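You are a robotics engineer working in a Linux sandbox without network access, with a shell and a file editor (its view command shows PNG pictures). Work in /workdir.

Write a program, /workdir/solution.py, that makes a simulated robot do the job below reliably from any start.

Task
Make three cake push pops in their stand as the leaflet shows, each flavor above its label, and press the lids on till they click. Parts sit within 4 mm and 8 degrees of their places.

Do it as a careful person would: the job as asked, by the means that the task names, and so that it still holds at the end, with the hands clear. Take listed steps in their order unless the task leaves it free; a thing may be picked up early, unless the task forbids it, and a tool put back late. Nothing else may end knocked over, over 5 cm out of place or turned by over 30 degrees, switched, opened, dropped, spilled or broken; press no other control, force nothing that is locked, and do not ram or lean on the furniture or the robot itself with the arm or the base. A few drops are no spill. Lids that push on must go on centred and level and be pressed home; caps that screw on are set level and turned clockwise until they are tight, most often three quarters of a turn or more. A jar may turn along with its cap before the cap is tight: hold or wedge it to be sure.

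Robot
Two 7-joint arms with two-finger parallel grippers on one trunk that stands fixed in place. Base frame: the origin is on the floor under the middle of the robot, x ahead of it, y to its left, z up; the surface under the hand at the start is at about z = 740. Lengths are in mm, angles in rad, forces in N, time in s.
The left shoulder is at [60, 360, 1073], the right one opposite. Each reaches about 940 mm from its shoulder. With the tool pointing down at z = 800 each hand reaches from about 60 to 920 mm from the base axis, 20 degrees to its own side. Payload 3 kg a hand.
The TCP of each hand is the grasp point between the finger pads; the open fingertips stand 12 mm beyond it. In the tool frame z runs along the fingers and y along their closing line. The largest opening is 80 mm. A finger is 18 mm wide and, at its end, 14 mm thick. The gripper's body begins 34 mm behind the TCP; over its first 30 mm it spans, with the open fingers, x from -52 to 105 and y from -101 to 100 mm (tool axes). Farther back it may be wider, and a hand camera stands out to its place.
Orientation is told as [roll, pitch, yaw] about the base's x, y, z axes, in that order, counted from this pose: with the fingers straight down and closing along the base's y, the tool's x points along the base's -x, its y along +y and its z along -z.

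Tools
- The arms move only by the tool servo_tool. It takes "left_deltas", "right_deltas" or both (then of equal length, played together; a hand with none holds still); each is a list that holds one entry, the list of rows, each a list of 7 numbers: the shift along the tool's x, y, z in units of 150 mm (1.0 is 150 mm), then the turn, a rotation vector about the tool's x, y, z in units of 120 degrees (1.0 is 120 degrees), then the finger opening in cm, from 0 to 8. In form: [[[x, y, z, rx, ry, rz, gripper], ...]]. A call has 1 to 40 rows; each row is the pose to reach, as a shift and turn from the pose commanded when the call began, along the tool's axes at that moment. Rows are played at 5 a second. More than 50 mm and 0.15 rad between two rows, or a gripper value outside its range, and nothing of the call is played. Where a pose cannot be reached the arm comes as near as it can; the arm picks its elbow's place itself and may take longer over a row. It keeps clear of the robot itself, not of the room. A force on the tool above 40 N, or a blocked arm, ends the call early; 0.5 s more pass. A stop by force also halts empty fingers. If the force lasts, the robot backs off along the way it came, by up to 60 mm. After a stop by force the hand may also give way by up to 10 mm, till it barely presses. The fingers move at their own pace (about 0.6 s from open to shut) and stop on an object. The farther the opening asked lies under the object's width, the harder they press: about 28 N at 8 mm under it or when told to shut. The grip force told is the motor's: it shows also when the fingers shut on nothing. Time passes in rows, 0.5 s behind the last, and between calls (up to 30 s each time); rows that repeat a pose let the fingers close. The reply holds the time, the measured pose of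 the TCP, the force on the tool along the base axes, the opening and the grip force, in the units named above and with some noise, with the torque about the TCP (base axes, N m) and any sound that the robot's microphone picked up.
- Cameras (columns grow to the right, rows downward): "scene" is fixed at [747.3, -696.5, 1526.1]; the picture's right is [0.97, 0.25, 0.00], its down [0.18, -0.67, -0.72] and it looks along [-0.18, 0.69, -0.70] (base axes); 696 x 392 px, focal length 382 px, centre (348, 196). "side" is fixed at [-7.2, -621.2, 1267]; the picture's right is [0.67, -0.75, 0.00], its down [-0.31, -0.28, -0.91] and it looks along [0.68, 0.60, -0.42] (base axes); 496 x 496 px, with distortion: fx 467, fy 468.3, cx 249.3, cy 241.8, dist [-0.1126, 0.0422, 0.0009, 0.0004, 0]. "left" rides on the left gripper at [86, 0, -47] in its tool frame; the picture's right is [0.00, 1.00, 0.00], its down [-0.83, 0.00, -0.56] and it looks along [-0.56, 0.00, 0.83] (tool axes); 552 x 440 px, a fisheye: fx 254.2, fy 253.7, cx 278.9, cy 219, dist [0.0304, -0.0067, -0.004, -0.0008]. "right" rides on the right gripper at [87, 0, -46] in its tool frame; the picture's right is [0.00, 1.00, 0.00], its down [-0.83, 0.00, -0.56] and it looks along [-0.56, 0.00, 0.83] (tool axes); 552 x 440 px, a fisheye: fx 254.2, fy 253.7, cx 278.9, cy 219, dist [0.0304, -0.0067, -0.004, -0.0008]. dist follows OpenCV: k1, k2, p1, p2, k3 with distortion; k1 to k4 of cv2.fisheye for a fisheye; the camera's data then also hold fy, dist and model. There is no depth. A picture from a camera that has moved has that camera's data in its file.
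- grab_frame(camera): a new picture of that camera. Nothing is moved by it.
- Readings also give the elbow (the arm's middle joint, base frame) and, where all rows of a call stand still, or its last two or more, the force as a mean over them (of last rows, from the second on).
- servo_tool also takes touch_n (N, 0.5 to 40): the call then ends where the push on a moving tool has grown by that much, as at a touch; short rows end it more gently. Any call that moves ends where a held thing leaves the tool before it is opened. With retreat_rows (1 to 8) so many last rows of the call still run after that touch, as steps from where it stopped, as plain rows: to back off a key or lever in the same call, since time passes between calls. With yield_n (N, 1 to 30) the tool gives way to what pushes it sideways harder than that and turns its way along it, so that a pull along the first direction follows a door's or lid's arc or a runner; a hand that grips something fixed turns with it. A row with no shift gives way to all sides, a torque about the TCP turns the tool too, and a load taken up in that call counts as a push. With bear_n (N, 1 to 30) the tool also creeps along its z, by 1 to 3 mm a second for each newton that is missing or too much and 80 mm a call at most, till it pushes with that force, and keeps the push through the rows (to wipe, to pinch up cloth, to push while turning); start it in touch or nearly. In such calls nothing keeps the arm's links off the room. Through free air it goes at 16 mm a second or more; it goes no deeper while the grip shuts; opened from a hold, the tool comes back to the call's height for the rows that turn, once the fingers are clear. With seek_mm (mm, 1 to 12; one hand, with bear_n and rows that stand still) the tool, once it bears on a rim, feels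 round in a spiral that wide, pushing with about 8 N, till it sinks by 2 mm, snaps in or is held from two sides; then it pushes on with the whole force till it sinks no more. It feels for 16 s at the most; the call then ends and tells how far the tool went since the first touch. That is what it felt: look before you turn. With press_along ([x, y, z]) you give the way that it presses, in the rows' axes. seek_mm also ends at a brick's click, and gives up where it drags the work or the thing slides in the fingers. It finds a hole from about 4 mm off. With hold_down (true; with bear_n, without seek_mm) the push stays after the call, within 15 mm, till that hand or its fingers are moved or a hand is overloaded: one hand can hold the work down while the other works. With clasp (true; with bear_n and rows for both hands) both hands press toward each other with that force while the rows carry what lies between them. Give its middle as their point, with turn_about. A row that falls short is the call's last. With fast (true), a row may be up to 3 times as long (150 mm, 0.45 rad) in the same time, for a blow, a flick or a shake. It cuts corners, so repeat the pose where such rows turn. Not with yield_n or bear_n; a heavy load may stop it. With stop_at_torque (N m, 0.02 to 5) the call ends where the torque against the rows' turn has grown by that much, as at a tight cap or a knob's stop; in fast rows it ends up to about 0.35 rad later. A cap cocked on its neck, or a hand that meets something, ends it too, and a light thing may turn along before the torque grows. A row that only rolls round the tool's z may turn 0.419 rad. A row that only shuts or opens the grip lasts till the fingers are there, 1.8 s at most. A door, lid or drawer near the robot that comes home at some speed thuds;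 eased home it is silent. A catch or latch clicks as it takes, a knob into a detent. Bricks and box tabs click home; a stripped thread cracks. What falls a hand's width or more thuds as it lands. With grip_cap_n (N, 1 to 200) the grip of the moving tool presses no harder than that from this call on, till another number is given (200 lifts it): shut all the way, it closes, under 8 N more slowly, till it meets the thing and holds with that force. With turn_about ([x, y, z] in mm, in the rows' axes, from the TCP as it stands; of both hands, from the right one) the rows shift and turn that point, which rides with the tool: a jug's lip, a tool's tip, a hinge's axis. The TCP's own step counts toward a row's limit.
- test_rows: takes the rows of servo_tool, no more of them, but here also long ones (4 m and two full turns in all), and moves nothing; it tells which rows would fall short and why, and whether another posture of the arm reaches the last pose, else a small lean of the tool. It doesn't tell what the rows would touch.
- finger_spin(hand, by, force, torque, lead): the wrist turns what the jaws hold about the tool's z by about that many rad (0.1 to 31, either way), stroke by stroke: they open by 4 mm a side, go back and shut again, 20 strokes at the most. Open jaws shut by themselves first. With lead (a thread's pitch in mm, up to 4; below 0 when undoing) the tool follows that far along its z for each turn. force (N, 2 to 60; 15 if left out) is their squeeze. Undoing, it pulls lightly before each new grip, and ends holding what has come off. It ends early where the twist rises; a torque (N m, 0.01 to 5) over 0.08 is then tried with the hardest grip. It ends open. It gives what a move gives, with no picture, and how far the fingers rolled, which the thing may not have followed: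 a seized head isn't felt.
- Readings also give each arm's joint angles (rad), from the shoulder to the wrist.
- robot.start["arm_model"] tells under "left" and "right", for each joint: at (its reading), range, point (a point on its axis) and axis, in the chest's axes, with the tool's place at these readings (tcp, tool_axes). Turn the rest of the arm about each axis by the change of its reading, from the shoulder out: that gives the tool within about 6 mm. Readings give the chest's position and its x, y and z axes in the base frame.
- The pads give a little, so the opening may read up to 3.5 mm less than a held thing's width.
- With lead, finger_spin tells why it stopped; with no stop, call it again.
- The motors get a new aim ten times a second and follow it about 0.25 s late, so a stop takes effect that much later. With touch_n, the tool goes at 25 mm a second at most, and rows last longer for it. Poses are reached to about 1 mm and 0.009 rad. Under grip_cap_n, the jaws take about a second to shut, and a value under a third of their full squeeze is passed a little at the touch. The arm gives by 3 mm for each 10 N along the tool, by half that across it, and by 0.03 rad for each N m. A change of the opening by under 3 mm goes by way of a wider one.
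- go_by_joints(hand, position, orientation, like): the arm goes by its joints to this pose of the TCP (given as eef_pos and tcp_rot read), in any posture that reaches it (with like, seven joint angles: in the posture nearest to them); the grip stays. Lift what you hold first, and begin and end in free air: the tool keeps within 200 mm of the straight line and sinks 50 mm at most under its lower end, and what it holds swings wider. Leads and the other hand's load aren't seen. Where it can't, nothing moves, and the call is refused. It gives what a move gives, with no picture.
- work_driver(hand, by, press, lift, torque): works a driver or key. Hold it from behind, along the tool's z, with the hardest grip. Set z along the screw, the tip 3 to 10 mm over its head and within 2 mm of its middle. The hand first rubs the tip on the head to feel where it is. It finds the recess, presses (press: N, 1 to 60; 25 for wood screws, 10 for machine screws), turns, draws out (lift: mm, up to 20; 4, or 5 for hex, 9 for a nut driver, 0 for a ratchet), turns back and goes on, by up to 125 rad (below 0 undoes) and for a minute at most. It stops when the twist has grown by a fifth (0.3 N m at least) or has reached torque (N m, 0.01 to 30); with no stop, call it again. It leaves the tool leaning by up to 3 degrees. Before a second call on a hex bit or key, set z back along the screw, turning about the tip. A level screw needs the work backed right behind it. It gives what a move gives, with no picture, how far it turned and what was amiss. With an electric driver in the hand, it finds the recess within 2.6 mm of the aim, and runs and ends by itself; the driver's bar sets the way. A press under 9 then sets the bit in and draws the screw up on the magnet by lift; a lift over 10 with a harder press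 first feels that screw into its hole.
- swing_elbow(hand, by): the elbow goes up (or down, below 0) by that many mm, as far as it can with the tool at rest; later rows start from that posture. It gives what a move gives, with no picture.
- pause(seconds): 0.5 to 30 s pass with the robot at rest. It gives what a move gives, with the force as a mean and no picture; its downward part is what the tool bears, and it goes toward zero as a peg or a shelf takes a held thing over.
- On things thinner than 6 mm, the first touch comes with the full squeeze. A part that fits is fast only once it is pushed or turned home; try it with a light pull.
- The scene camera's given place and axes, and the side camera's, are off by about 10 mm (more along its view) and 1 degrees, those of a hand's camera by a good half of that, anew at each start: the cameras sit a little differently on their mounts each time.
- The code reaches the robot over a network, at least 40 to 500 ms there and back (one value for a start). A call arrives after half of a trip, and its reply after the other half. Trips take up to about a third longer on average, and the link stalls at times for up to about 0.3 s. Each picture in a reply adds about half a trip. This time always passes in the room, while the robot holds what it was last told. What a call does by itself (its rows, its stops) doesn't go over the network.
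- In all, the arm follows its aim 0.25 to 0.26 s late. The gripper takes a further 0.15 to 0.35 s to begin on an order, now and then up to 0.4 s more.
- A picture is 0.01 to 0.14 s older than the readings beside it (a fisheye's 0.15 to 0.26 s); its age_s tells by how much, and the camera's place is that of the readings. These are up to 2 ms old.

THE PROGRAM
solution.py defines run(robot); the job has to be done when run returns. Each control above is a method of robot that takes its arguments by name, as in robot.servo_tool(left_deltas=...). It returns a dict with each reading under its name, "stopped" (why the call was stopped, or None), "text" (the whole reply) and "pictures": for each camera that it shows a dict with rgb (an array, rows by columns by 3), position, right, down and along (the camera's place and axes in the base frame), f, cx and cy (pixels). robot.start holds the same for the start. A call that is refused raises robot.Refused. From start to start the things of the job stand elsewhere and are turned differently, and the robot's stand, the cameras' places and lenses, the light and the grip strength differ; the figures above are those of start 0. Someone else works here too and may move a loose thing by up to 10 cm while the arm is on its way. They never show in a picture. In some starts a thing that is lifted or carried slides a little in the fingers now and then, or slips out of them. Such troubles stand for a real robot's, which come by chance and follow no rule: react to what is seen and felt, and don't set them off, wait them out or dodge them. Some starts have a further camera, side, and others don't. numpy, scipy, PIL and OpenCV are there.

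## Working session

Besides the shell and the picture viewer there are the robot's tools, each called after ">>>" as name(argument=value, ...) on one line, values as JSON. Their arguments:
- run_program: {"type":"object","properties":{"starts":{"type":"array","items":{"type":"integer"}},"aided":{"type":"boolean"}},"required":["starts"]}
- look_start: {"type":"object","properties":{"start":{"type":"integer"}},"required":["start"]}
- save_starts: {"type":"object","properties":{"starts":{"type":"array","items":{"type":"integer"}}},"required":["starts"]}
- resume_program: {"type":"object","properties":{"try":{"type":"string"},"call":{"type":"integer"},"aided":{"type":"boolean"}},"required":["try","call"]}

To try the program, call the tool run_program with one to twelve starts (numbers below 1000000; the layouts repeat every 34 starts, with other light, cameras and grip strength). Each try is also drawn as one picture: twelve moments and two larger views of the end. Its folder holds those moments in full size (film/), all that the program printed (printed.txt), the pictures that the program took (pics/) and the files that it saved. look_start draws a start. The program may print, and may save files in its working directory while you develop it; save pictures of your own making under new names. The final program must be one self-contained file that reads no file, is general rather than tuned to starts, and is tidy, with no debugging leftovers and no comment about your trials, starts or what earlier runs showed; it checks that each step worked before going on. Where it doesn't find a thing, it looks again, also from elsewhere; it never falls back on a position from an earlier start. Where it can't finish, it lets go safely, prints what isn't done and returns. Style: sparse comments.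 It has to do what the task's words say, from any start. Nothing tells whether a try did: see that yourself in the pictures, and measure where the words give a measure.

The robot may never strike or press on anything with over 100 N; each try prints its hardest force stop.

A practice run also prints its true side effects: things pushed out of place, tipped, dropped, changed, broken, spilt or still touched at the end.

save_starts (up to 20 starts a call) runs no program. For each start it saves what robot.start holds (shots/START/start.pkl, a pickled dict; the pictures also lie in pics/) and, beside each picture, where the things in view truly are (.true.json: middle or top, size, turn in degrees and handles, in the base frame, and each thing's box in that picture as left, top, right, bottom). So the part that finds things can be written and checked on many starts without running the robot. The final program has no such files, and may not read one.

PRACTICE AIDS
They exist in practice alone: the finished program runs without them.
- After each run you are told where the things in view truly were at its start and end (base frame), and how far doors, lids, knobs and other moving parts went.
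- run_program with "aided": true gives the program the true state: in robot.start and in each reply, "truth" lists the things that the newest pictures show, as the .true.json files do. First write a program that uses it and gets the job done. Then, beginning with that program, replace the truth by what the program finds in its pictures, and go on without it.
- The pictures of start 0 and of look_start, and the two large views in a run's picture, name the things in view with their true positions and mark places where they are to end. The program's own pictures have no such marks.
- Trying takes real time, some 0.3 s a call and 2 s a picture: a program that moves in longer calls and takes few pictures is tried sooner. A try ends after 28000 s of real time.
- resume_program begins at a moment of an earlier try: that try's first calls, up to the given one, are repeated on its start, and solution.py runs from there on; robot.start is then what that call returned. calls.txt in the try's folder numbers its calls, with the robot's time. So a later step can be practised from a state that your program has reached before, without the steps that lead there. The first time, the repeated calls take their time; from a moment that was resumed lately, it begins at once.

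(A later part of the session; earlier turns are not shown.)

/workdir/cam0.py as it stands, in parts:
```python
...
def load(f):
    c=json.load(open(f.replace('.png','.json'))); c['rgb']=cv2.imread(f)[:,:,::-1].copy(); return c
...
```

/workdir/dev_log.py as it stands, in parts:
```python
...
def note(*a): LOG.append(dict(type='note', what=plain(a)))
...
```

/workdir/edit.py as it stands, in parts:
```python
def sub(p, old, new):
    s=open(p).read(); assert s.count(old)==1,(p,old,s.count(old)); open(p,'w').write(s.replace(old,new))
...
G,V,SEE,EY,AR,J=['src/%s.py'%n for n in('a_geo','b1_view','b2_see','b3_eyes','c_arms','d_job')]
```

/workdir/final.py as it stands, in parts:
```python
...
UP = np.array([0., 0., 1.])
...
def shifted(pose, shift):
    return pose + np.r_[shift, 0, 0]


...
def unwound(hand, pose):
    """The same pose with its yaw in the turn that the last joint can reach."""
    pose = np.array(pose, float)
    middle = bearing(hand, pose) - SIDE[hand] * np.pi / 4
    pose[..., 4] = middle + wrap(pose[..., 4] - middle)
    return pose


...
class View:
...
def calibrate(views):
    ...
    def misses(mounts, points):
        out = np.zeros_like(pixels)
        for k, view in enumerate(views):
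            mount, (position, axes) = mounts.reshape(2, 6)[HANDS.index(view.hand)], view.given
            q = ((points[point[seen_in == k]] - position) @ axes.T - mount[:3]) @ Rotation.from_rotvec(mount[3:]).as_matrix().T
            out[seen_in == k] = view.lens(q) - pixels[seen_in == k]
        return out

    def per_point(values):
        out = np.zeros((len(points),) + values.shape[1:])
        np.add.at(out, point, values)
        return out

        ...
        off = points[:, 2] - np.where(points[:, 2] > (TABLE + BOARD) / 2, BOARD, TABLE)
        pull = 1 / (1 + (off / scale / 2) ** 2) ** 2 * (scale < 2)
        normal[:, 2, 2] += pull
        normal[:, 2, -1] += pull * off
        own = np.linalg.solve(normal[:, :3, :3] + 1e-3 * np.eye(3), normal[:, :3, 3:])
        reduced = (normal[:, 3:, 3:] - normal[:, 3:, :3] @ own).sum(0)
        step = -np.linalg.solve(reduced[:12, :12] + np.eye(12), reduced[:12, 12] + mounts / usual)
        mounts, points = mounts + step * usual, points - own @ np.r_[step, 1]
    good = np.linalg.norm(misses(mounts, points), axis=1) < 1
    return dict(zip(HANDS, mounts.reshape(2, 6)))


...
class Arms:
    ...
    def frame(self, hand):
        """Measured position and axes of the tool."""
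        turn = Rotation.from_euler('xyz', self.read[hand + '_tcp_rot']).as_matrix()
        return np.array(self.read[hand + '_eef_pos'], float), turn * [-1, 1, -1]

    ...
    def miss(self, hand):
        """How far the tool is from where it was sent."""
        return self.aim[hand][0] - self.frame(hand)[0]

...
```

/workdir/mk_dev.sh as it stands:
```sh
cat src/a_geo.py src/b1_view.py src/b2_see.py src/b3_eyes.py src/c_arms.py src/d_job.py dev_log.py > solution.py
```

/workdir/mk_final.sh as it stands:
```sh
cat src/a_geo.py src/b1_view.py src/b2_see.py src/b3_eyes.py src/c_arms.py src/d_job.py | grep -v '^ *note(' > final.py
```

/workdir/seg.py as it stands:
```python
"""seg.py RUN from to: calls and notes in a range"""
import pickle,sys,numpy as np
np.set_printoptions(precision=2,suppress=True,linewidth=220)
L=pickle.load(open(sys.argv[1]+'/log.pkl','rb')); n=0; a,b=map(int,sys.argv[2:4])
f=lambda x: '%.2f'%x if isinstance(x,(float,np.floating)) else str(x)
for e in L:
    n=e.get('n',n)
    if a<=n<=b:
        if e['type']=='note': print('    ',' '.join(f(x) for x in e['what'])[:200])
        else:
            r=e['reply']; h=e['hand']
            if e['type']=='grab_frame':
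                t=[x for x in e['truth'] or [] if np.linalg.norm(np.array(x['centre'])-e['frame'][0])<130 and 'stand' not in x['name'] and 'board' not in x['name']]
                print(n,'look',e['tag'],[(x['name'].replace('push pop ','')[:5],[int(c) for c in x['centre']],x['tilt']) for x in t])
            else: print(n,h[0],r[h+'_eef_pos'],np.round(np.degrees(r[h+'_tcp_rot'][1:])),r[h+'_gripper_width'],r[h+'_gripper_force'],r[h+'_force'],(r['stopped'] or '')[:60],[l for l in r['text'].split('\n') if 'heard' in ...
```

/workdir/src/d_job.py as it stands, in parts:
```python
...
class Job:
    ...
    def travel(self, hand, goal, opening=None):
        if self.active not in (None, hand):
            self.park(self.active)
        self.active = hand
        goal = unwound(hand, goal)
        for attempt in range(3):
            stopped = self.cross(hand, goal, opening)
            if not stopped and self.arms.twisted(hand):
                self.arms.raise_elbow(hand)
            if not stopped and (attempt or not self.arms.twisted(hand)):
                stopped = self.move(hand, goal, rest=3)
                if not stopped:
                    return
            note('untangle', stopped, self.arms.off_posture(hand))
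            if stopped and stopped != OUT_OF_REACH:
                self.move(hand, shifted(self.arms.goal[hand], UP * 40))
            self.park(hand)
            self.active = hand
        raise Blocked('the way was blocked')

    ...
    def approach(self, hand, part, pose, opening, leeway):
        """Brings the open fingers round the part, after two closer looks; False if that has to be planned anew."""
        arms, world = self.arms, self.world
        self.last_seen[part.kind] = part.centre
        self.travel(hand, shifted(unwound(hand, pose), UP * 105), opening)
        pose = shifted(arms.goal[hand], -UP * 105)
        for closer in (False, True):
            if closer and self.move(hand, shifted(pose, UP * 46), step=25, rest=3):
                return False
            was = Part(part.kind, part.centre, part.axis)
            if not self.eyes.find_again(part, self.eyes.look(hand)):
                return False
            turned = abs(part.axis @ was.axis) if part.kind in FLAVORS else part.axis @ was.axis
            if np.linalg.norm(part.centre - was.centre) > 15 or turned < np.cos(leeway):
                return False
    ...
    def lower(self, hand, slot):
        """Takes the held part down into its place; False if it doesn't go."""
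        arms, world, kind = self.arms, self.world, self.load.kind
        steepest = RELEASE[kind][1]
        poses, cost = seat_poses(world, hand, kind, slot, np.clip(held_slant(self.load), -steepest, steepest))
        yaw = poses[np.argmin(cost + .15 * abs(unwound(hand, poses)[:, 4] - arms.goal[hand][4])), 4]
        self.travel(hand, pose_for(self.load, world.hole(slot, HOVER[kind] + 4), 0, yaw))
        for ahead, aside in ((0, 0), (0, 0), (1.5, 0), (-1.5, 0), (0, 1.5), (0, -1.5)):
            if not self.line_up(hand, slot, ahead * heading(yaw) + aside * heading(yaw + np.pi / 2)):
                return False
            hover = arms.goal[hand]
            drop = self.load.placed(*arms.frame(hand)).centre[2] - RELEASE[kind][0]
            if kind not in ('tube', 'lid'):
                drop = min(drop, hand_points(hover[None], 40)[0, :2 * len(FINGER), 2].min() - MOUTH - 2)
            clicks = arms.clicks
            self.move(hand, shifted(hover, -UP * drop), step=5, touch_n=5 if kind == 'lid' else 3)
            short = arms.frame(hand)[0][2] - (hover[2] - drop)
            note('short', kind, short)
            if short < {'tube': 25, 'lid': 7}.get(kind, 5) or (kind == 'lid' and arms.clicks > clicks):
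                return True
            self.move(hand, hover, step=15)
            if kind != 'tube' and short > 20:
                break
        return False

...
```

```bash
cd /workdir && export OMP_NUM_THREADS=1 && python seg.py runs/025_start1052 150 200 | cut -c1-220 | head -90; python - <<'E'
import ast,re
s=open('final.py').read()
t=ast.parse(s)
names={}
for n in t.body:
    if isinstance(n,(ast.FunctionDef,ast.ClassDef)): names[n.name]=n.lineno
    if isinstance(n,ast.Assign):
        for x in ast.walk(n.targets[0]):
            if isinstance(x,ast.Name): names[x.id]=n.lineno
    if isinstance(n,ast.ClassDef):
        for m in n.body:
            if isinstance(m,ast.FunctionDef): names[m.name]=m.lineno
for k,l in names.items():
    if len(re.findall(r'\b'+k+r'\b',s))<2: print('unused',k,l)
for f in ast.walk(t):
    if isinstance(f,ast.FunctionDef):
        st={x.id for x in ast.walk(f) if isinstance(x,ast.Name) and isinstance(x.ctx,ast.Store)}
        ld={x.id for x in ast.walk(f) if isinstance(x,ast.Name) and isinstance(x.ctx,ast.Load)}
        args={a.arg for a in f.args.args}
        u=(st|args)-ld-{'_','self'}
        if u: print(f.name,u)
E
```

```text
150 r [494.5, -319.8, 815.9] [15.  8.] 56.3 0.1 [-1.1, 0.6, -1.2]  
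151 look pick [('lemon', [499, -322, 752], 0)]
     again lemon [ 498.31 -321.93  752.5 ] [ 498.5  -321.53  752.5 ] [0. 0. 1.] 0.67 0.64
152 r [498.0, -322.0, 764.8] [15.  8.] 56.3 0.0 [-0.8, 0.3, -0.1]  
153 r [498.0, -322.0, 764.7] [15.  8.] 39.5 5.3 [-0.7, -0.5, -0.4]  
154 r [497.2, -322.7, 824.4] [15.  8.] 39.5 4.9 [-0.3, 0.0, -0.3]  
155 r [685.1, -88.3, 930.5] [15. 12.] 39.5 5.1 [-0.2, 0.0, -0.1]  
156 r [685.1, -88.3, 930.6] [15. 12.] 39.5 5.2 [-0.2, 0.6, 0.5]  
157 look align [('tube', [691, -91, 814], 0), ('lemon', [686, -88, 919], 0)]
     held lemon [-3.67  0.   11.65] [ 0.26  0.   -0.97] [-3.55  0.75 11.13] [ 0.26 -0.   -0.97] 0.70
     target [691.06 -91.56 814.  ] [690.8  -90.18 814.  ] 0.56
     error [ 5.32 -2.9  -6.93] 0.00
158 r [689.8, -91.5, 925.4] [15. 12.] 39.5 5.1 [0.2, 1.4, -0.3]  
159 look align [('tube', [691, -91, 814], 0), ('lemon', [691, -91, 913], 0)]
     held lemon [-3.55  0.75 11.13] [ 0.26 -0.   -0.97] [-3.87  0.86 11.37] [ 0.26 -0.   -0.97] 0.70
     target [691.06 -91.56 814.  ] [690.65 -90.37 814.  ] 0.54
     error [ 0.24 -0.03 -1.42] 0.00
160 r [690.6, -91.4, 899.1] [15. 12.] 39.5 5.0 [0.2, 0.5, -0.7]  
     short lemon 5.20
161 r [691.4, -91.7, 926.6] [15. 12.] 39.5 4.8 [-0.2, 0.0, -0.1]  
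162 look align [('tube', [691, -91, 814], 0), ('lemon', [692, -92, 914], 0)]
     held lemon [-3.87  0.86 11.37] [ 0.26 -0.   -0.97] [-3.52  0.7  11.33] [ 0.26 -0.   -0.97] 0.70
     target [691.06 -91.56 814.  ] [690.61 -90.45 814.  ] 0.55
     error [-1.1   0.32 -2.75] 0.00
163 r [689.1, -92.2, 924.4] [15. 12.] 39.5 4.4 [0.0, 0.1, -0.6]  
164 r [688.9, -92.3, 899.2] [15. 12.] 39.5 5.1 [0.4, -0.2, -0.3]  
     short lemon 5.30
165 r [688.4, -92.2, 923.5] [15. 12.] 39.5 4.6 [1.0, -0.5, -1.6]  
166 look align [('tube', [691, -91, 814], 0), ('lemon', [690, -92, 911], 0)]
     held lemon [-3.52  0.7  11.33] [ 0.26 -0.   -0.97] [-3.46  0.74 10.92] [ 0.26 -0.   -0.97] 0.70
     target [691.06 -91.56 814.  ] [690.74 -90.3  814.  ] 0.54
     error [ 3.45  1.2  -0.06] 0.00
167 r [691.7, -92.0, 923.3] [15. 12.] 39.5 4.6 [0.1, 0.7, -0.3]  
168 look align [('tube', [691, -91, 814], 0), ('lemon', [693, -92, 911], 0)]
     held lemon [-3.46  0.74 10.92] [ 0.26 -0.   -0.97] [-3.88  0.85 11.34] [ 0.26 -0.02 -0.97] 0.70
     target [691.06 -91.56 814.  ] [690.56 -90.45 814.  ] 0.53
     error [-0.26  0.53  0.65] 0.00
169 r [692.6, -90.5, 898.0] [15. 12.] 39.5 4.5 [0.1, -0.1, 0.1]  
     short lemon 4.10
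170 r [692.5, -90.5, 897.9] [15. 12.] 51.8 0.0 [0.1, -0.5, -0.6]  
171 r [693.1, -90.8, 964.2] [15. 12.] 51.8 0.0 [-1.0, -0.3, -0.3]  
172 look placed []
     seated lemon [ 0.83  1.22 -0.58] [ 0.09 -0.01  1.  ] 0.49
     plan berry 1 True 0.57 right [ 801.06 -108.75  765.      0.      2.36]
173 r [795.0, -106.0, 963.3] [  0. 135.] 55.6 0.0 [-0.4, -0.5, -0.3]  
174 r [796.3, -104.7, 874.9] [  0. 135.] 55.6 0.0 [-0.4, -0.4, 0.6]  
175 look pick [('tube', [692, -90, 814], 0), ('berry', [802, -108, 752], 0), ('lemon', [692, -91, 826], 0)]
     again berry [ 801.06 -108.75  752.5 ] [ 800.66 -108.45  752.5 ] [0. 0. 1.] 0.71 0.67
176 r [795.1, -104.5, 816.0] [  0. 135.] 55.6 0.0 [-0.5, 0.6, -1.3]  
177 look pick [('tube', [692, -90, 814], 0), ('berry', [802, -108, 752], 0), ('lemon', [692, -91, 826], 0)]
     again berry [ 800.66 -108.45  752.5 ] [ 800.66 -108.45  752.5 ] [0. 0. 1.] 0.67 0.60
178 r [798.5, -107.1, 766.2] [  0. 135.] 55.6 0.1 [0.1, 0.8, 0.0]  
179 r [797.8, -106.8, 766.3] [ -0. 135.] 38.7 5.1 [0.3, -0.3, 0.6]  
180 r [798.4, -108.6, 827.2] [ -0. 135.] 38.7 5.5 [-0.3, 0.0, 0.5]  
181 r [689.0, -2.9, 933.3] [ -1. 139.] 38.7 5.0 [-0.1, 0.0, 0.1]  
182 r [689.0, -3.0, 933.3] [ -1. 139.] 38.7 4.9 [0.7, -0.1, -0.6]  
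183 look align [('tube', [698, -6, 814], 0), ('berry', [691, -5, 920], 0)]
     held berry [ 3.21 -0.   13.8 ] [-0. -0. -1.] [ 1.76  1.83 13.54] [-0.    0.01 -1.  ] 0.68
     target [697.07  -6.77 814.  ] [696.55  -6.25 814.  ] 0.50
     error [ 7.43 -1.04 -7.74] -0.01
184 r [696.2, -3.9, 927.0] [ -1. 139.] 38.7 5.4 [-0.2, -0.8, -0.2]  
185 look align [('tube', [698, -6, 814], 0), ('berry', [698, -6, 913], 0)]
     held berry [ 1.76  1.83 13.54] [-0.    0.01 -1.  ] [ 2.16  2.13 13.63] [-0.    0.01 -1.  ] 0.68
     target [697.07  -6.77 814.  ] [696.57  -6.4  814.  ] 0.48
     error [ 0.17  0.22 -1.34] -0.01
186 r [695.4, -2.3, 898.7] [ -1. 139.] 38.7 5.3 [0.7, -0.2, -0.2]  
     short berry 6.68
187 r [696.0, -3.6, 928.1] [ -1. 139.] 38.7 4.9 [-0.1, 1.0, -1.1]  
188 look align [('tube', [698, -6, 814], 0), ('berry', [698, -5, 914], 0)]
     held berry [ 2.16  2.13 13.63] [-0.    0.01 -1.  ] [ 1.97  1.59 13.73] [-0.    0.01 -1.  ] 0.68
     target [697.07  -6.77 814.  ] [696.55  -6.01 814.  ] 0.47
     error [ 0.12 -0.24 -2.34] -0.01
189 r [696.6, -4.1, 896.7] [ -1. 139.] 38.7 5.1 [0.3, -0.8, -0.8]  
     short berry 4.68
190 r [696.6, -4.1, 896.7] [ -1. 139.] 51.8 0.0 [0.5, 0.0, -0.4]  
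191 r [696.0, -4.1, 962.1] [ -1. 139.] 51.8 0.0 [0.4, -0.7, 0.6]  
192 look placed []
     seated berry [-1.23  0.65  2.12] [ 0.02 -0.03  1.  ] 0.53
     plan cocoa 0 True 0.41 right [ 792.86 -316.28  773.      0.13    0.65]
193 r [788.3, -313.4, 960.2] [ 7. 38.] 55.7 0.1 [-0.7, -0.4, -0.8]  
194 r [787.0, -313.1, 882.5] [ 7. 38.] 55.7 0.0 [0.3, 0.1, 0.3]  
195 look pick [('cocoa', [794, -316, 760], 0)]
     again cocoa [ 792.86 -316.28  760.5 ] [ 793.28 -315.76  760.5 ] [0. 0. 1.] 0.67 0.67
196 r [789.1, -312.8, 822.6] [ 7. 38.] 55.7 0.1 [-0.5, 1.0, 0.0]  
197 look pick [('cocoa', [794, -316, 760], 0), ('lid', [713, -331, 760], 0)]
     again cocoa [ 793.28 -315.76  760.5 ] [ 793.29 -315.71  760.5 ] [0. 0. 1.] 0.66 0.61
198 r [792.1, -314.8, 773.5] [ 7. 38.] 55.7 0.0 [0.4, -1.0, -0.2]  
199 r [792.2, -314.8, 773.6] [ 7. 38.] 39.5 4.0 [-0.7, -0.1, 2.6]  
200 r [791.6, -316.5, 834.7] [ 7. 38.] 39.5 3.8 [0.2, -0.1, 0.0]  
unused run 1805
calibrate {'good'}
leaflet_edges {'eye'}
```

```bash
cd /workdir && cat ev.py && cat seg.py && cat dev_log.py && cat edit.py && grep -n 'note(' src/*.py | cut -c1-220
```

```text
"""one line of notable events per run, plus the true end state"""
import pickle,sys,glob,numpy as np
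np.set_printoptions(precision=0,suppress=True,linewidth=200)
A=np.array
for d in sys.argv[1:]:
    L=pickle.load(open(d+'/log.pkl','rb')); out=[]; kind=None; n=0; minq={}
    for idx,e in enumerate(L):
        if e['type']=='note':
            w=e['what']; k=w[0]
            if k=='plan': kind=w[1]; out.append('|'+kind[:2]+('' if w[3] else '>')+(str(int(w[4])) if w[4]>9 else ''))
            elif k in('clear','regrasp','slipped','slipped over the place','blocked','no room','not taken','by joints','untangle','stand moved','pull out'): out.append(k.replace('not taken','nt')+'#%d'%n)
            elif k in('touched','width'): out.append('%s%s#%d'%(k,np.round(w[1]),n))
            elif k=='again':
                if min(w[5],w[6])<.4: out.append('again(%.2f,%.2f)#%d'%(w[5],w[6],n))
                if w[1]!='tube' and w[4][2]<.99: out.append('tilt%.0f'%np.degrees(np.arccos(w[4][2])))
            elif k=='held':
                ang=np.degrees(np.arccos(min(1,w[3]@w[5]))); sh=np.linalg.norm(w[2]-w[4])
                if ang>3 or sh>3 or w[6]<(.36 if w[1]=='tube' else .45): out.append('held(%.0fmm,%.0fdeg,q%.2f)#%d'%(sh,ang,w[6],n))
            elif k=='target' and (w[3]<.4 or np.linalg.norm(w[1]-w[2])>3.5): out.append('target(%.0fmm,q%.2f)#%d'%(np.linalg.norm(w[1]-w[2]),w[3],n))
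            elif k=='seated' and (w[4]<.42 or np.linalg.norm(w[2])>3.2): out.append('seated(%s,q%.2f)#%d'%(w[2],w[4],n))
            elif k=='perched': out.append('perched(%s,q%.2f)#%d'%(w[2],w[4],n))
            elif k=='short' and abs(w[2])>2.5: out.append('short%.0f#%d'%(w[2],n))
            elif k=='drop':
                before=[t for f in L[:idx] for t in (f.get('truth') or []) if w[1] in t['name'] and 'board' not in t['name']]
                new=[t for f in L[idx:] for t in (f.get('truth') or []) if w[1] in t['name'] and 'board' not in t['name'] and all(np.linalg.norm(A(t['centre'])-b['centre'])>2.5 for b in before)]
                out.append('DROP#%d%s->%s'%(n,w[2],new and (A(new[0]['centre']),new[0]['tilt']) and '%s/%d'%(A(new[0]['centre']),new[0]['tilt'])))
            elif k=='elbow': out.append('elbow(%.1f>%.1f,%.0fmm)#%d'%(w[1][4:].max(),w[2][4:].max(),np.linalg.norm(w[3]),n))
            elif k=='pushed': out.append('p%.1f'%w[1])
        else:
            n=e['n']; r=e['reply']; s=r.get('stopped') or ''
            if e.get('tag')=='search': out.append('s')
            if e['type']=='servo_tool':
                if 'left the tool' in s: out.append('SLIP#%d@%s'%(n,r[e['hand']+'_eef_pos']))
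                elif s and 'as was asked' not in s: out.append('STOP#%d%s %s'%(n,r[e['hand']+'_eef_pos'],s[:60]))
                if 'snap' in r['text']: out.append('snap')
                if 'thud' in r['text']: out.append('thud')
    print(d[5:],' '.join(out).replace('. ',' ').replace('.]',']'))
"""seg.py RUN from to: calls and notes in a range"""
import pickle,sys,numpy as np
np.set_printoptions(precision=2,suppress=True,linewidth=220)
L=pickle.load(open(sys.argv[1]+'/log.pkl','rb')); n=0; a,b=map(int,sys.argv[2:4])
f=lambda x: '%.2f'%x if isinstance(x,(float,np.floating)) else str(x)
for e in L:
    n=e.get('n',n)
    if a<=n<=b:
        if e['type']=='note': print('    ',' '.join(f(x) for x in e['what'])[:200])
        else:
            r=e['reply']; h=e['hand']
            if e['type']=='grab_frame':
                t=[x for x in e['truth'] or [] if np.linalg.norm(np.array(x['centre'])-e['frame'][0])<130 and 'stand' not in x['name'] and 'board' not in x['name']]
                print(n,'look',e['tag'],[(x['name'].replace('push pop ','')[:5],[int(c) for c in x['centre']],x['tilt']) for x in t])
            else: print(n,h[0],r[h+'_eef_pos'],np.round(np.degrees(r[h+'_tcp_rot'][1:])),r[h+'_gripper_width'],r[h+'_gripper_force'],r[h+'_force'],(r['stopped'] or '')[:60],[l for l in r['text'].split('\n') if 'heard' in l] or '')


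import pickle, traceback
LOG = []
def plain(a):
    if isinstance(a, (list, tuple)): return [plain(b) for b in a]
    if isinstance(a, (Part, Fixture)): return {k: v for k, v in vars(a).items() if k != 'views'}
    return a.copy() if isinstance(a, np.ndarray) else a
def note(*a): LOG.append(dict(type='note', what=plain(a)))
import sys
TAGS = dict(read_labels='labels', check_stand='stand', approach='pick', lay_down='relay', line_up='align', inspect='placed')
real_look = Eyes.look
def look(self, hand):
    view = real_look(self, hand); f = sys._getframe(1); f = f.f_back if f.f_code.co_name == 'views_from' else f
    LOG[-1].update(tag=TAGS.get(f.f_code.co_name, f.f_code.co_name), frame=view.frame, width=view.opening); return view
Eyes.look = look
real_make = Job.make
def make(self):
    try: real_make(self)
    except Trouble: raise
    except Exception: print(traceback.format_exc()[-900:]); raise
Job.make = make
class Spy:
    def __init__(s, r): s.r, s.start, s.Refused = r, r.start, r.Refused; s.n = 0
    def __getattr__(s, name):
        def call(**kw):
            r = getattr(s.r, name)(**kw); s.n += 1
            e = dict(type=name, n=s.n, opts={k: v for k, v in kw.items() if 'deltas' not in k}, truth=r.get('truth'),
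                     reply={k: v for k, v in r.items() if k not in ('pictures', 'truth')})
            e['hand'] = kw.get('hand') or kw.get('camera') or ('left' if 'left_deltas' in kw else 'right')
            if name == 'grab_frame':
                p = dict(r['pictures'][kw['camera']]); p['png'] = cv2.imencode('.png', p.pop('rgb'))[1]; e['pic'] = p
            LOG.append(e); return r
        return call
real_run = run
def run(robot):
    try: real_run(Spy(robot))
    except Exception: print(traceback.format_exc()[-900:])
    finally: pickle.dump(LOG, open('log.pkl', 'wb'))
def sub(p, old, new):
    s=open(p).read(); assert s.count(old)==1,(p,old,s.count(old)); open(p,'w').write(s.replace(old,new))
def between(p, a, b, new):
    s=open(p).read(); i=s.index(a); j=s.index(b,i) if b else len(s); open(p,'w').write(s[:i]+new+s[j:])
G,V,SEE,EY,AR,J=['src/%s.py'%n for n in('a_geo','b1_view','b2_see','b3_eyes','c_arms','d_job')]
src/b1_view.py:163:    note('calibrated', mounts, len(rows), good.mean(), points[per_point(good) > 2])
src/b3_eyes.py:74:    note('stand', depth)
src/b3_eyes.py:96:    note('labels', mismatch, runner_up, labels)
src/b3_eyes.py:108:    note('leaflet', quality)
src/b3_eyes.py:195:        note('candidate', kind, floor[cell], response[cell], quality, part.centre, part.axis)
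src/b3_eyes.py:267:        note('survey', world.stand, world.leaflet, world.boards, world.loose)
src/b3_eyes.py:290:        note('again', part.kind, part.centre, found.centre, found.axis, quality, latest)
src/b3_eyes.py:313:        note('held', load.kind, load.centre, load.axis, found.centre, found.axis, quality)
src/b3_eyes.py:334:        note('target', guess.centre, found.centre, quality)
src/b3_eyes.py:351:        note('stand moved', stand, quality)
src/b3_eyes.py:361:        note('seated', kind, off, part.axis, quality)
src/b3_eyes.py:377:        note('perched', kind, part.centre, part.axis, quality)
src/c_arms.py:64:        note('elbow', self.off_posture(hand), self.off_posture(hand), self.miss(hand))
src/d_job.py:56:            note('untangle', stopped, self.arms.off_posture(hand))
src/d_job.py:161:                note('no room')
src/d_job.py:167:            note('touched', arms.frame(hand)[0] - pose[:3])
src/d_job.py:180:            note('width', arms.width(hand))
src/d_job.py:196:        note('pull out', hand, pose)
src/d_job.py:263:            note('error', error, lean)
src/d_job.py:293:            note('short', kind, short)
src/d_job.py:311:        note('pushed', tips, arms.read[hand + '_force'], arms.clicks)
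src/d_job.py:356:                note('regrasp')
src/d_job.py:364:            note('slipped over the place')
src/d_job.py:380:            note('plan', kind, slot, direct, cost, hand, pose)
src/d_job.py:387:                    note('not taken')
src/d_job.py:396:                note('slipped')
src/d_job.py:413:                note('clear', part.kind, now, later)
```

```bash
cd /workdir && python - <<'E'
import pickle
L=pickle.load(open('runs/025_start1052/log.pkl','rb'))
for e in L:
    if e.get('n') in (159,160,161,186): print(e['n'],e['opts'],e['reply']['text'][:900],'\n')
E
python - <<'E'
import pickle,glob,numpy as np
np.set_printoptions(precision=1,suppress=True,linewidth=200)
for d in sorted(glob.glob('/workdir/runs/025_*')):
    try: L=pickle.load(open(d+'/log.pkl','rb'))
    except Exception as x: continue
    out=[]
    for i,e in enumerate(L):
        if e['type']=='note' and e['what'][0]=='short' and e['what'][1] not in('tube',):
            out.append('%s%.1f%s'%(e['what'][1][:2],e['what'][2],'*' if L[i-1]['reply']['stopped'] else ''))
    print(d[-9:],' '.join(out))
E
```

```text
159 {'camera': 'right'} taken 

160 {'touch_n': 3} time: 457.2
left_eef_pos: [380.1, 480.0, 1080.0]
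left_tcp_rot: [-0.001, -0.004, 0.349]
left_force: [-0.3, 0.4, -0.2]
left_mean force: [0.39, -0.2, -0.04]
left_torque: [0.01, 0.0, 0.01]
left_gripper_width: 61.5
left_gripper_force: 0.0
left_joint angles: [-0.353, -0.665, -0.007, 2.669, -0.003, 1.136, -0.007]
left_elbow: [-59.2, 315.5, 1373.6]
right_eef_pos: [690.6, -91.4, 899.1]
right_tcp_rot: [0.005, 0.259, 0.202]
right_force: [0.2, 0.5, -0.7]
right_mean force: [0.26, -0.26, -0.18]
right_torque: [-0.03, 0.04, -0.01]
right_gripper_width: 39.5
right_gripper_force: 5.0
right_joint angles: [0.03, 0.836, 0.513, 1.323, -0.316, 1.328, 0.356]
right_elbow: [342.6, -311.6, 1231.4]
right joints allow a turn about the tool's z of: [1.92, -4.189]
chest position: [-0.1, -0.1, 1073.0]
chest axes: [[1.0, 0.0, 0.0], [0.0, 1.0, 0.0], [0.0, 0.0, 1.0]] 

161 {} time: 459.2
left_eef_pos: [380.1, 480.0, 1080.0]
left_tcp_rot: [-0.001, -0.004, 0.349]
left_force: [-0.3, -0.8, 0.4]
left_mean force: [-0.27, 0.16, 0.07]
left_torque: [-0.01, 0.02, 0.02]
left_gripper_width: 61.5
left_gripper_force: 0.1
left_joint angles: [-0.351, -0.665, -0.007, 2.669, -0.003, 1.136, -0.007]
left_elbow: [-59.2, 315.5, 1373.6]
right_eef_pos: [691.4, -91.7, 926.6]
right_tcp_rot: [0.005, 0.259, 0.202]
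right_force: [-0.2, 0.0, -0.1]
right_mean force: [-0.33, 0.09, -0.02]
right_torque: [-0.01, 0.0, 0.0]
right_gripper_width: 39.5
right_gripper_force: 4.8
right_joint angles: [0.03, 0.805, 0.518, 1.304, -0.3, 1.377, 0.351]
right_elbow: [338.1, -313.3, 1241.5]
right joints allow a turn about the tool's z of: [1.92, -4.189]
chest position: [-0.1, -0.1, 1073.0]
chest axes: [[1.0, 0.0, 0.0], [0.0, 1.0, 0.0], [0.0, 0.0, 1.0]] 

186 {'touch_n': 3} time: 513.3
left_eef_pos: [380.1, 480.0, 1080.0]
left_tcp_rot: [-0.001, -0.004, 0.349]
left_force: [0.8, -0.1, -0.7]
left_mean force: [0.14, -0.08, 0.01]
left_torque: [-0.01, 0.0, -0.02]
left_gripper_width: 61.5
left_gripper_force: 0.1
left_joint angles: [-0.351, -0.665, -0.007, 2.669, -0.003, 1.136, -0.007]
left_elbow: [-59.2, 315.5, 1373.6]
right_eef_pos: [695.4, -2.3, 898.7]
right_tcp_rot: [-0.005, -0.009, 2.424]
right_force: [0.7, -0.2, -0.2]
right_mean force: [-0.24, 0.06, -0.06]
right_torque: [0.03, -0.02, -0.01]
right_gripper_width: 38.7
right_gripper_force: 5.3
right_joint angles: [-0.065, 0.948, 0.827, 1.374, -0.714, 1.127, -1.571]
right_elbow: [354.5, -319.7, 1210.0]
right joints allow a turn about the tool's z of: [4.014, -2.094]
chest position: [-0.1, -0.1, 1073.0]
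chest axes: [[1.0, 0.0, 0.0], [0.0, 1.0, 0.0], [0.0, 0.0, 1.0]] 

start1003 co-0.5 be0.3 le-0.2 mo1.4 mo1.0 mo0.9 li0.4 li-0.1 li0.4
start1010 co-0.6 be0.0 le-0.0 mo-0.2 mo0.5 mo0.1 li0.6 li0.6 li0.5
start1017 co0.3 be-0.3 le0.3 mo0.2 mo0.1 mo-0.6 li-0.1 li6.7* li0.5 li0.7
start1024 co0.4 be-2.3 le0.3 mo-0.2 mo1.7 mo1.5 li1.1 li0.6 li0.3
start1031 le-0.3 be0.0 co0.3 mo-0.4 mo-0.1 mo-0.2 li0.5 li0.6 li1.0*
start1038 co0.2 be0.9 le-0.9 mo-0.3 mo0.3 mo0.7 li2.6* li2.5 li-0.6
start1045 co0.5 le1.7 be-1.2 mo-1.5 mo-0.2 mo-0.3 li0.8 li1.4 li1.0
start1052 le5.2 le5.3 le4.1 be6.7 be4.7 co6.4 co5.4 co6.8 co5.7 co5.8 co5.9 co-0.8 mo4.2 mo5.1 mo4.2 mo6.0 mo6.6 mo5.7 mo6.3 mo5.0 mo5.3 mo-1.1 li-1.3 li0.6 li1.0
start1059 le2.1 be0.2 co1.2 mo1.6 mo1.3 mo0.9 li1.0 li6.6* li0.4 li1.1
start1066 co3.3 be3.2 le3.3 mo3.0 mo2.9 mo2.6 li3.8 li-1.4 li1.7
```

```bash
cd /workdir && python - <<'E'
import pickle,glob,numpy as np
np.set_printoptions(precision=1,suppress=True,linewidth=200)
rows=[]
for d in sorted(glob.glob('/workdir/runs/0[12]*_*')):
    try: L=pickle.load(open(d+'/log.pkl','rb'))
    except Exception as x: continue
    for i,e in enumerate(L):
        if e['type']=='note' and e['what'][0]=='short' and e['what'][1]=='lid' and L[i-1]['reply']['stopped']:
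            nxt=''
            if 'snap' in L[i-1]['reply']['text']: nxt='SNAP-IN-LOWER '
            for f in L[i+1:i+14]:
                if f['type']=='note' and f['what'][0] in('perched','plan','short','pushed','regrasp'): nxt+=f['what'][0]; break
            rows.append((round(float(e['what'][2]),1),d[14:],L[i-1]['n'],nxt))
for r in sorted(rows): print(*r)
E
grep -n 'miss(' src/*.py
```

```text
0.4 015_start27 251 SNAP-IN-LOWER pushed
1.0 025_start1031 268 SNAP-IN-LOWER pushed
1.3 022_start4 184 SNAP-IN-LOWER pushed
1.8 013_start9 316 SNAP-IN-LOWER pushed
2.4 011_start16 351 
2.6 025_start1038 237 SNAP-IN-LOWER pushed
3.0 019_start8 341 pushed
3.3 011_start5 345 plan
5.3 011_start23 274 plan
6.6 025_start1059 305 perched
6.7 025_start1017 242 perched
9.5 024_start26 254 short
9.7 011_start1 289 short
10.1 017_start31 282 
11.8 011_start1 311 
12.1 020_start18 365 regrasp
12.2 011_start1 296 short
12.2 011_start1 306 short
12.9 020_start18 359 short
13.0 011_start1 301 short
13.3 022_start9 247 short
13.4 020_start10 562 regrasp
13.4 020_start18 355 short
13.6 022_start9 253 regrasp
14.0 020_start10 557 short
14.9 020_start10 552 short
14.9 020_start18 349 short
15.7 020_start18 346 short
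16.0 020_start10 391 short
16.0 020_start18 341 short
16.0 020_start18 418 short
16.2 020_start10 397 regrasp
16.5 020_start18 413 short
16.9 020_start10 546 short
16.9 020_start18 423 regrasp
17.0 020_start10 502 regrasp
17.1 020_start10 620 regrasp
17.2 020_start10 608 short
17.3 020_start10 384 
17.3 020_start10 496 short
17.3 020_start10 602 short
17.3 020_start10 614 short
17.3 020_start18 403 short
17.9 020_start10 598 short
18.3 020_start18 408 short
18.4 020_start18 400 short
18.9 020_start10 543 short
19.2 020_start10 475 short
19.8 020_start10 376 
19.8 021_start14 394 short
19.9 020_start10 492 short
19.9 020_start10 540 short
20.1 020_start10 593 short
20.3 020_start10 486 short
20.4 020_start10 480 short
20.4 021_start14 400 regrasp
src/c_arms.py:44:    def miss(self, hand):
src/c_arms.py:64:        note('elbow', self.off_posture(hand), self.off_posture(hand), self.miss(hand))
src/d_job.py:164:        aim = shifted(pose, np.clip(arms.miss(hand), -3, 3))
```

```bash
cd /workdir && cp -r src src_v2 && python - <<'E'
exec(open('edit.py').read())
sub(AR,'''    def miss(self, hand):
        """How far the tool is from where it was sent."""
        return self.aim[hand][0] - self.frame(hand)[0]
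''','''    def miss(self, hand):
        """How far the tool is from where it was sent."""
        return self.aim[hand][0] - self.frame(hand)[0]

    def trim(self, hand):
        """Counts further moves from where the tool is, since long ones leave it a little off."""
        self.goal[hand] = shifted(self.goal[hand], -self.miss(hand))
        self.aim[hand] = self.goal[hand][:3], self.aim[hand][1]
''')
sub(J,'''                if not stopped:
                    return
''','''                if not stopped:
                    note('drift', self.arms.miss(hand))
                    self.arms.trim(hand)
                    return
''')
sub(J,'''        self.travel(hand, shifted(unwound(hand, pose), UP * 105), opening)
        pose = shifted(arms.goal[hand], -UP * 105)
''','''        pose = unwound(hand, pose)
        self.travel(hand, shifted(pose, UP * 105), opening)
''')
sub(J,"short < {'tube': 25, 'lid': 7}.get(kind, 5) or","short < (25 if kind == 'tube' else 5) or")
sub(V,"    good = np.linalg.norm(misses(mounts, points), axis=1) < 1\n","")
sub(V,"    note('calibrated', mounts, len(rows), good.mean(), points[per_point(good) > 2])\n","")
E
grep -n 'self.travel(' src/d_job.py; sh mk_dev.sh && python -c "import solution" && echo ok
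```

```text
84:                self.travel(hand, pose, 80)
147:        self.travel(hand, shifted(pose, UP * 105), opening)
209:            self.travel(hand, shifted(goal, UP * 50))
227:        self.travel(hand, shifted(laying_pose(world, self.load, spot, yaw)[1], UP * 50))
284:        self.travel(hand, pose_for(self.load, world.hole(slot, HOVER[kind] + 4), 0, yaw))
309:        self.travel(hand, shifted(pose, UP * (MOUTH + 52 - depth)), 0)
ok
```

>>> run_program(starts=[1052,1066,1017,1059], aided=true)

```text
start 1052: the program ran to its end; ended at 873 s after 331 calls; force stops 0; side effects: none; picture: runs/026_start1052/film.png
truly, at the start (base frame, mm): push pop stand middle [698.0, -7.0, 775.0], turned -94.0 degrees; push pop tube middle [721.0, 210.0, 773.0], turned -86.0 degrees; push pop tube middle [715.0, 292.0, 773.0], turned -86.0 degrees; push pop tube middle [709.0, 378.0, 773.0], turned -86.0 degrees; cocoa sponge round middle [794.0, -316.0, 760.0], turned 80.0 degrees; berry sponge round middle [802.0, -108.0, 752.0], turned 134.0 degrees; lemon sponge round middle [499.0, -322.0, 752.0], turned 138.0 degrees; moss sponge round middle [745.0, -450.0, 761.0], turned -74.0 degrees; moss sponge round middle [551.0, 10.0, 761.0], turned 143.0 degrees; moss sponge round middle [919.0, -266.0, 761.0], turned 166.0 degrees; push pop lid middle [713.0, -331.0, 760.0], turned 92.0 degrees; push pop lid middle [819.0, 53.0, 752.0], turned -129.0 degrees; push pop lid middle [647.0, -193.0, 760.0], turned 177.0 degrees; marble tube board middle [721.0, 295.0, 748.0], turned -86.0 degrees; marble sponge board middle [704.0, -295.0, 744.0], turned -84.0 degrees
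truly, at the end (base frame, mm): push pop stand middle [698.0, -6.0, 775.0], turned -94.0 degrees; push pop tube middle [697.0, -7.0, 814.0], turned -172.0 degrees; push pop tube middle [704.0, 79.0, 814.0], turned -164.0 degrees; push pop tube middle [692.0, -91.0, 814.0], turned -18.0 degrees; cocoa sponge round middle [704.0, 79.0, 826.0], turned -173.0 degrees; berry sponge round middle [696.0, -7.0, 826.0], turned 137.0 degrees; lemon sponge round middle [693.0, -90.0, 826.0], turned 141.0 degrees; moss sponge round middle [692.0, -91.0, 860.0], turned -72.0 degrees; moss sponge round middle [697.0, -7.0, 860.0], turned 145.0 degrees; moss sponge round middle [704.0, 77.0, 860.0], turned 116.0 degrees; push pop lid middle [692.0, -91.0, 882.0], turned 125.0 degrees; push pop lid middle [704.0, 79.0, 882.0], turned -89.0 degrees; push pop lid middle [697.0, -7.0, 882.0], turned -179.0 degrees

start 1066: the program ran to its end; ended at 825 s after 309 calls; force stops 0; side effects: none; picture: runs/026_start1066/film.png
truly, at the start (base frame, mm): push pop stand middle [536.0, -80.0, 775.0], turned -180.0 degrees; push pop tube middle [686.0, 84.0, 773.0], turned -86.0 degrees; push pop tube middle [681.0, 165.0, 773.0], turned -86.0 degrees; push pop tube middle [675.0, 251.0, 773.0], turned -86.0 degrees; cocoa sponge round middle [433.0, -351.0, 752.0], turned 105.0 degrees; berry sponge round middle [727.0, -180.0, 752.0], turned 70.0 degrees; lemon sponge round middle [506.0, -228.0, 752.0], turned 166.0 degrees; moss sponge round middle [642.0, -426.0, 769.0], turned -15.0 degrees; moss sponge round middle [811.0, -416.0, 767.0], turned 148.0 degrees; moss sponge round middle [609.0, -215.0, 761.0], turned -63.0 degrees; push pop lid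 middle [648.0, -607.0, 752.0], turned 55.0 degrees; push pop lid middle [879.0, -547.0, 752.0], turned 4.0 degrees; push pop lid middle [697.0, -329.0, 760.0], turned -49.0 degrees; marble tube board middle [687.0, 168.0, 748.0], turned -86.0 degrees; marble sponge board middle [684.0, -417.0, 744.0], turned -89.0 degrees
truly, at the end (base frame, mm): push pop stand middle [536.0, -80.0, 775.0], turned -180.0 degrees; push pop tube middle [535.0, -81.0, 814.0], turned 6.0 degrees; push pop tube middle [450.0, -80.0, 814.0], turned 6.0 degrees; push pop tube middle [621.0, -81.0, 814.0], turned 173.0 degrees; cocoa sponge round middle [619.0, -81.0, 826.0], turned 105.0 degrees; berry sponge round middle [535.0, -81.0, 826.0], turned 70.0 degrees; lemon sponge round middle [450.0, -82.0, 826.0], turned 167.0 degrees; moss sponge round middle [620.0, -81.0, 860.0], turned -16.0 degrees; moss sponge round middle [449.0, -82.0, 860.0], turned 73.0 degrees; moss sponge round middle [535.0, -81.0, 860.0], turned -63.0 degrees; push pop lid middle [535.0, -81.0, 882.0], turned 55.0 degrees; push pop lid middle [450.0, -80.0, 882.0], turned -125.0 degrees; push pop lid middle [621.0, -81.0, 882.0], turned -49.0 degrees

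start 1017: the program ran to its end; ended at 786 s after 283 calls; force stops 0; side effects: none; picture: runs/026_start1017/film.png
truly, at the start (base frame, mm): push pop stand middle [493.0, 117.0, 775.0], turned 170.0 degrees; push pop tube middle [591.0, 295.0, 773.0], turned -119.0 degrees; push pop tube middle [631.0, 367.0, 773.0], turned -119.0 degrees; push pop tube middle [672.0, 443.0, 773.0], turned -119.0 degrees; cocoa sponge round middle [477.0, -169.0, 752.0], turned -86.0 degrees; berry sponge round middle [710.0, 120.0, 752.0], turned -168.0 degrees; lemon sponge round middle [750.0, -389.0, 752.0], turned 5.0 degrees; moss sponge round middle [595.0, -45.0, 766.0], turned -174.0 degrees; moss sponge round middle [415.0, -300.0, 761.0], turned 6.0 degrees; moss sponge round middle [706.0, -290.0, 769.0], turned 86.0 degrees; push pop lid middle [757.0, -47.0, 757.0], turned 173.0 degrees; push pop lid middle [450.0, -23.0, 752.0], turned -49.0 degrees; push pop lid middle [627.0, -392.0, 752.0], turned -99.0 degrees; marble tube board middle [637.0, 366.0, 748.0], turned -119.0 degrees; marble sponge board middle [668.0, -180.0, 744.0], turned -90.0 degrees
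truly, at the end (base frame, mm): push pop stand middle [493.0, 117.0, 775.0], turned 170.0 degrees; push pop tube middle [577.0, 104.0, 814.0], turned -176.0 degrees; push pop tube middle [494.0, 117.0, 814.0], turned -177.0 degrees; push pop tube middle [410.0, 132.0, 814.0], turned 174.0 degrees; cocoa sponge round middle [577.0, 104.0, 826.0], turned -81.0 degrees; berry sponge round middle [495.0, 117.0, 826.0], turned -171.0 degrees; lemon sponge round middle [411.0, 132.0, 826.0], turned -20.0 degrees; moss sponge round middle [495.0, 119.0, 860.0], turned -171.0 degrees; moss sponge round middle [410.0, 131.0, 860.0], turned 3.0 degrees; moss sponge round middle [577.0, 103.0, 860.0], turned 84.0 degrees; push pop lid middle [410.0, 132.0, 882.0], turned -131.0 degrees; push pop lid middle [577.0, 104.0, 882.0], turned -52.0 degrees; push pop lid middle [494.0, 117.0, 882.0], turned -103.0 degrees; marble tube board middle [637.0, 366.0, 748.0], turned -119.0 degrees

start 1059: the program ran to its end; ended at 1013 s after 337 calls; force stops 0; side effects: none; picture: runs/026_start1059/film.png
truly, at the start (base frame, mm): push pop stand middle [566.0, 57.0, 775.0], turned -88.0 degrees; push pop tube middle [723.0, 116.0, 773.0], turned -92.0 degrees; push pop tube middle [727.0, 198.0, 773.0], turned -92.0 degrees; push pop tube middle [730.0, 284.0, 773.0], turned -92.0 degrees; cocoa sponge round middle [716.0, -415.0, 757.0], turned 15.0 degrees; berry sponge round middle [536.0, -222.0, 752.0], turned -53.0 degrees; lemon sponge round middle [675.0, -217.0, 760.0], turned -47.0 degrees; moss sponge round middle [668.0, -110.0, 761.0], turned 159.0 degrees; moss sponge round middle [668.0, 0.0, 761.0], turned -163.0 degrees; moss sponge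 round middle [922.0, -288.0, 761.0], turned 156.0 degrees; push pop lid middle [818.0, -47.0, 752.0], turned -2.0 degrees; push pop lid middle [666.0, -308.0, 760.0], turned 90.0 degrees; push pop lid middle [425.0, -246.0, 752.0], turned 116.0 degrees; marble sponge board middle [718.0, -280.0, 744.0], turned -90.0 degrees; marble tube board middle [733.0, 200.0, 748.0], turned -92.0 degrees
truly, at the end (base frame, mm): push pop stand middle [566.0, 57.0, 775.0], turned -88.0 degrees; push pop tube middle [563.0, 143.0, 814.0], turned -163.0 degrees; push pop tube middle [566.0, 57.0, 814.0], turned -174.0 degrees; push pop tube middle [568.0, -28.0, 814.0], turned -11.0 degrees; cocoa sponge round middle [563.0, 145.0, 826.0], turned 12.0 degrees; berry sponge round middle [567.0, 55.0, 826.0], turned 0.0 degrees; lemon sponge round middle [567.0, -30.0, 826.0], turned -45.0 degrees; moss sponge round middle [565.0, 58.0, 860.0], turned 161.0 degrees; moss sponge round middle [568.0, -28.0, 860.0], turned -161.0 degrees; moss sponge round middle [564.0, 142.0, 860.0], turned 130.0 degrees; push pop lid middle [566.0, 57.0, 882.0], turned -68.0 degrees; push pop lid middle [568.0, -28.0, 882.0], turned 120.0 degrees; push pop lid middle [563.0, 143.0, 882.0], turned 121.0 degrees
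```

```bash
cd /workdir && python ev.py runs/026_* | cut -c1-900; python - <<'E'
import pickle,glob,numpy as np
np.set_printoptions(precision=1,suppress=True,linewidth=200)
for d in sorted(glob.glob('/workdir/runs/026_*')):
    L=pickle.load(open(d+'/log.pkl','rb'))
    out=[];dr=[]
    for i,e in enumerate(L):
        if e['type']=='note' and e['what'][0]=='short':
            out.append('%s%.1f%s'%(e['what'][1][:2],e['what'][2],'*' if L[i-1]['reply']['stopped'] else ''))
        if e['type']=='note' and e['what'][0]=='drift': dr.append(np.linalg.norm(e['what'][1]))
    print(d[-9:],' '.join(out),'drift',np.median(dr).round(1),np.max(dr).round(1))
E
```

```text
026_start1017 |tu |tu |tu |co |be |le SLIP#127@[494.1, 1.0, 926.3] thud slipped#127 s |le held(6mm,0deg,q0.66)#146 seated([ 3 -1 -1],q0.52)#155 |mo |mo tilt15 tilt16 |mo |li snap p893.9 |li held(1mm,5deg,q0.55)#248 snap p894.0 |li tilt13 tilt13 snap p893.9
026_start1052 clear#26 |tu> |tu |tu> |tu |tu> |tu |le |be |co |mo |mo again(0.28,0.28)#218 tilt36 nt#218 |mo |mo |li snap p893.9 |li snap p894.1 |li snap p894.1
026_start1059 |tu> |tu |tu> |tu |tu> |tu |le |be seated([ 3 -3 -1],q0.57)#172 |co tilt13 tilt12 |mo |mo |mo9 SLIP#232@[636.0, 55.9, 927.6] thud slipped over the place#232 seated([ 1  1 -0],q0.18)#235 seated([-1  3  0],q0.19)#241 perched([561 143 874],q0.22)#241 s |mo seated([ 3 -2 -1],q0.55)#264 |li snap p894.0 |li snap p894.0 |li snap p894.2
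026_start1066 |tu |tu> |tu |tu> |tu |co held(1mm,8deg,q0.61)#132 held(1mm,6deg,q0.61)#134 |be |le again(0.11,0.11)#163 nt#163 |le nt#166 |le |mo |mo |mo tilt23 tilt22 seated([-1 -3 -1],q0.61)#238 |li snap p894.0 |li snap p894.1 |li held(2mm,0deg,q0.44)#295 snap p894.3
start1017 tu1.6* tu0.2 tu1.4 co0.8 be-0.5 le-0.5 mo-0.8 mo0.4 mo-0.5 li1.3 li0.6* li0.3 drift 1.4 4.1
start1052 tu0.1 tu-0.5 tu-0.8 le-0.9 be1.7 co-0.3 mo0.5 mo0.9 mo-0.3 li1.1 li0.5 li0.9 drift 1.9 4.2
start1059 tu-0.1 tu0.2 tu-0.7 le2.1 be0.1 co-0.1 mo0.7 mo-0.2 mo-0.3 li0.1 li0.5 li-0.3 drift 1.2 3.5
start1066 tu-0.2 tu0.5 tu-0.2 co0.6 be0.9 le1.5 mo0.9 mo0.1 mo-0.4 li0.6 li-0.3 li0.5 drift 1.9 4.2
```

View /workdir/runs/026_start1052/film.png

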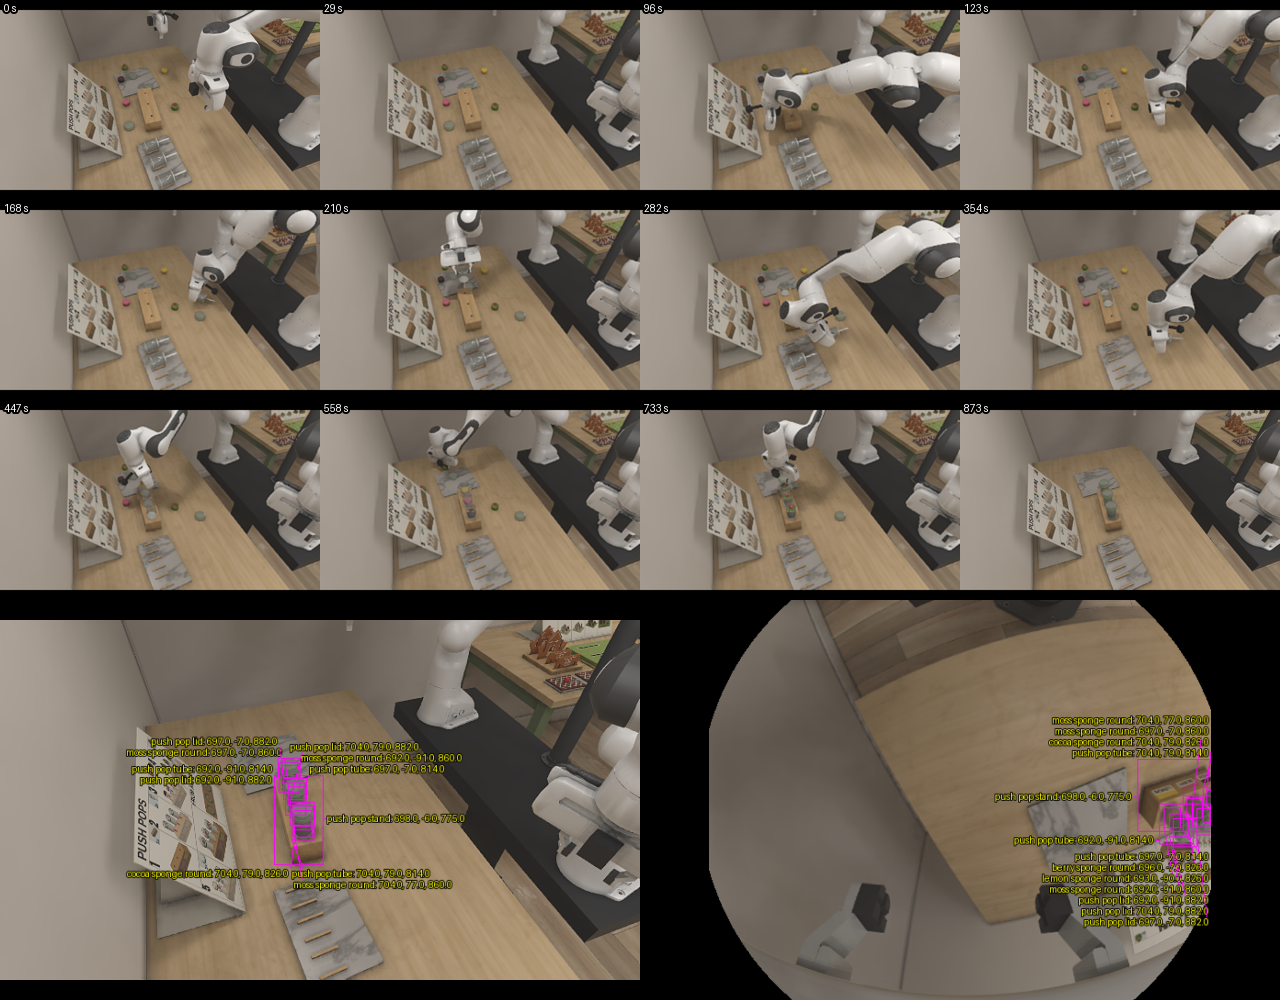

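```bash
cd /workdir; ls v | head -50; sh mk_final.sh && cp final.py solution.py && python -c "import solution; print('imports')" && grep -n -E 'note\(|open\(|pickle|truth|print\(' solution.py; awk 'length>125' solution.py | wc -l; md5sum solution.py
```

```text
a.png
b.png
lids.pkl
lids2.pkl
mounts.pkl
o0.txt
o1.txt
p1.txt
p2.txt
scene0.png
scene1.png
scene2.png
imports
1816:            print('Stopped:', trouble)
1819:            print('Not done: push pop %d lacks its %s' % (number, ', '.join(LAYERS[len(filled):])))
8
992abed8054c727c8aa043210322ebb1  solution.py
```

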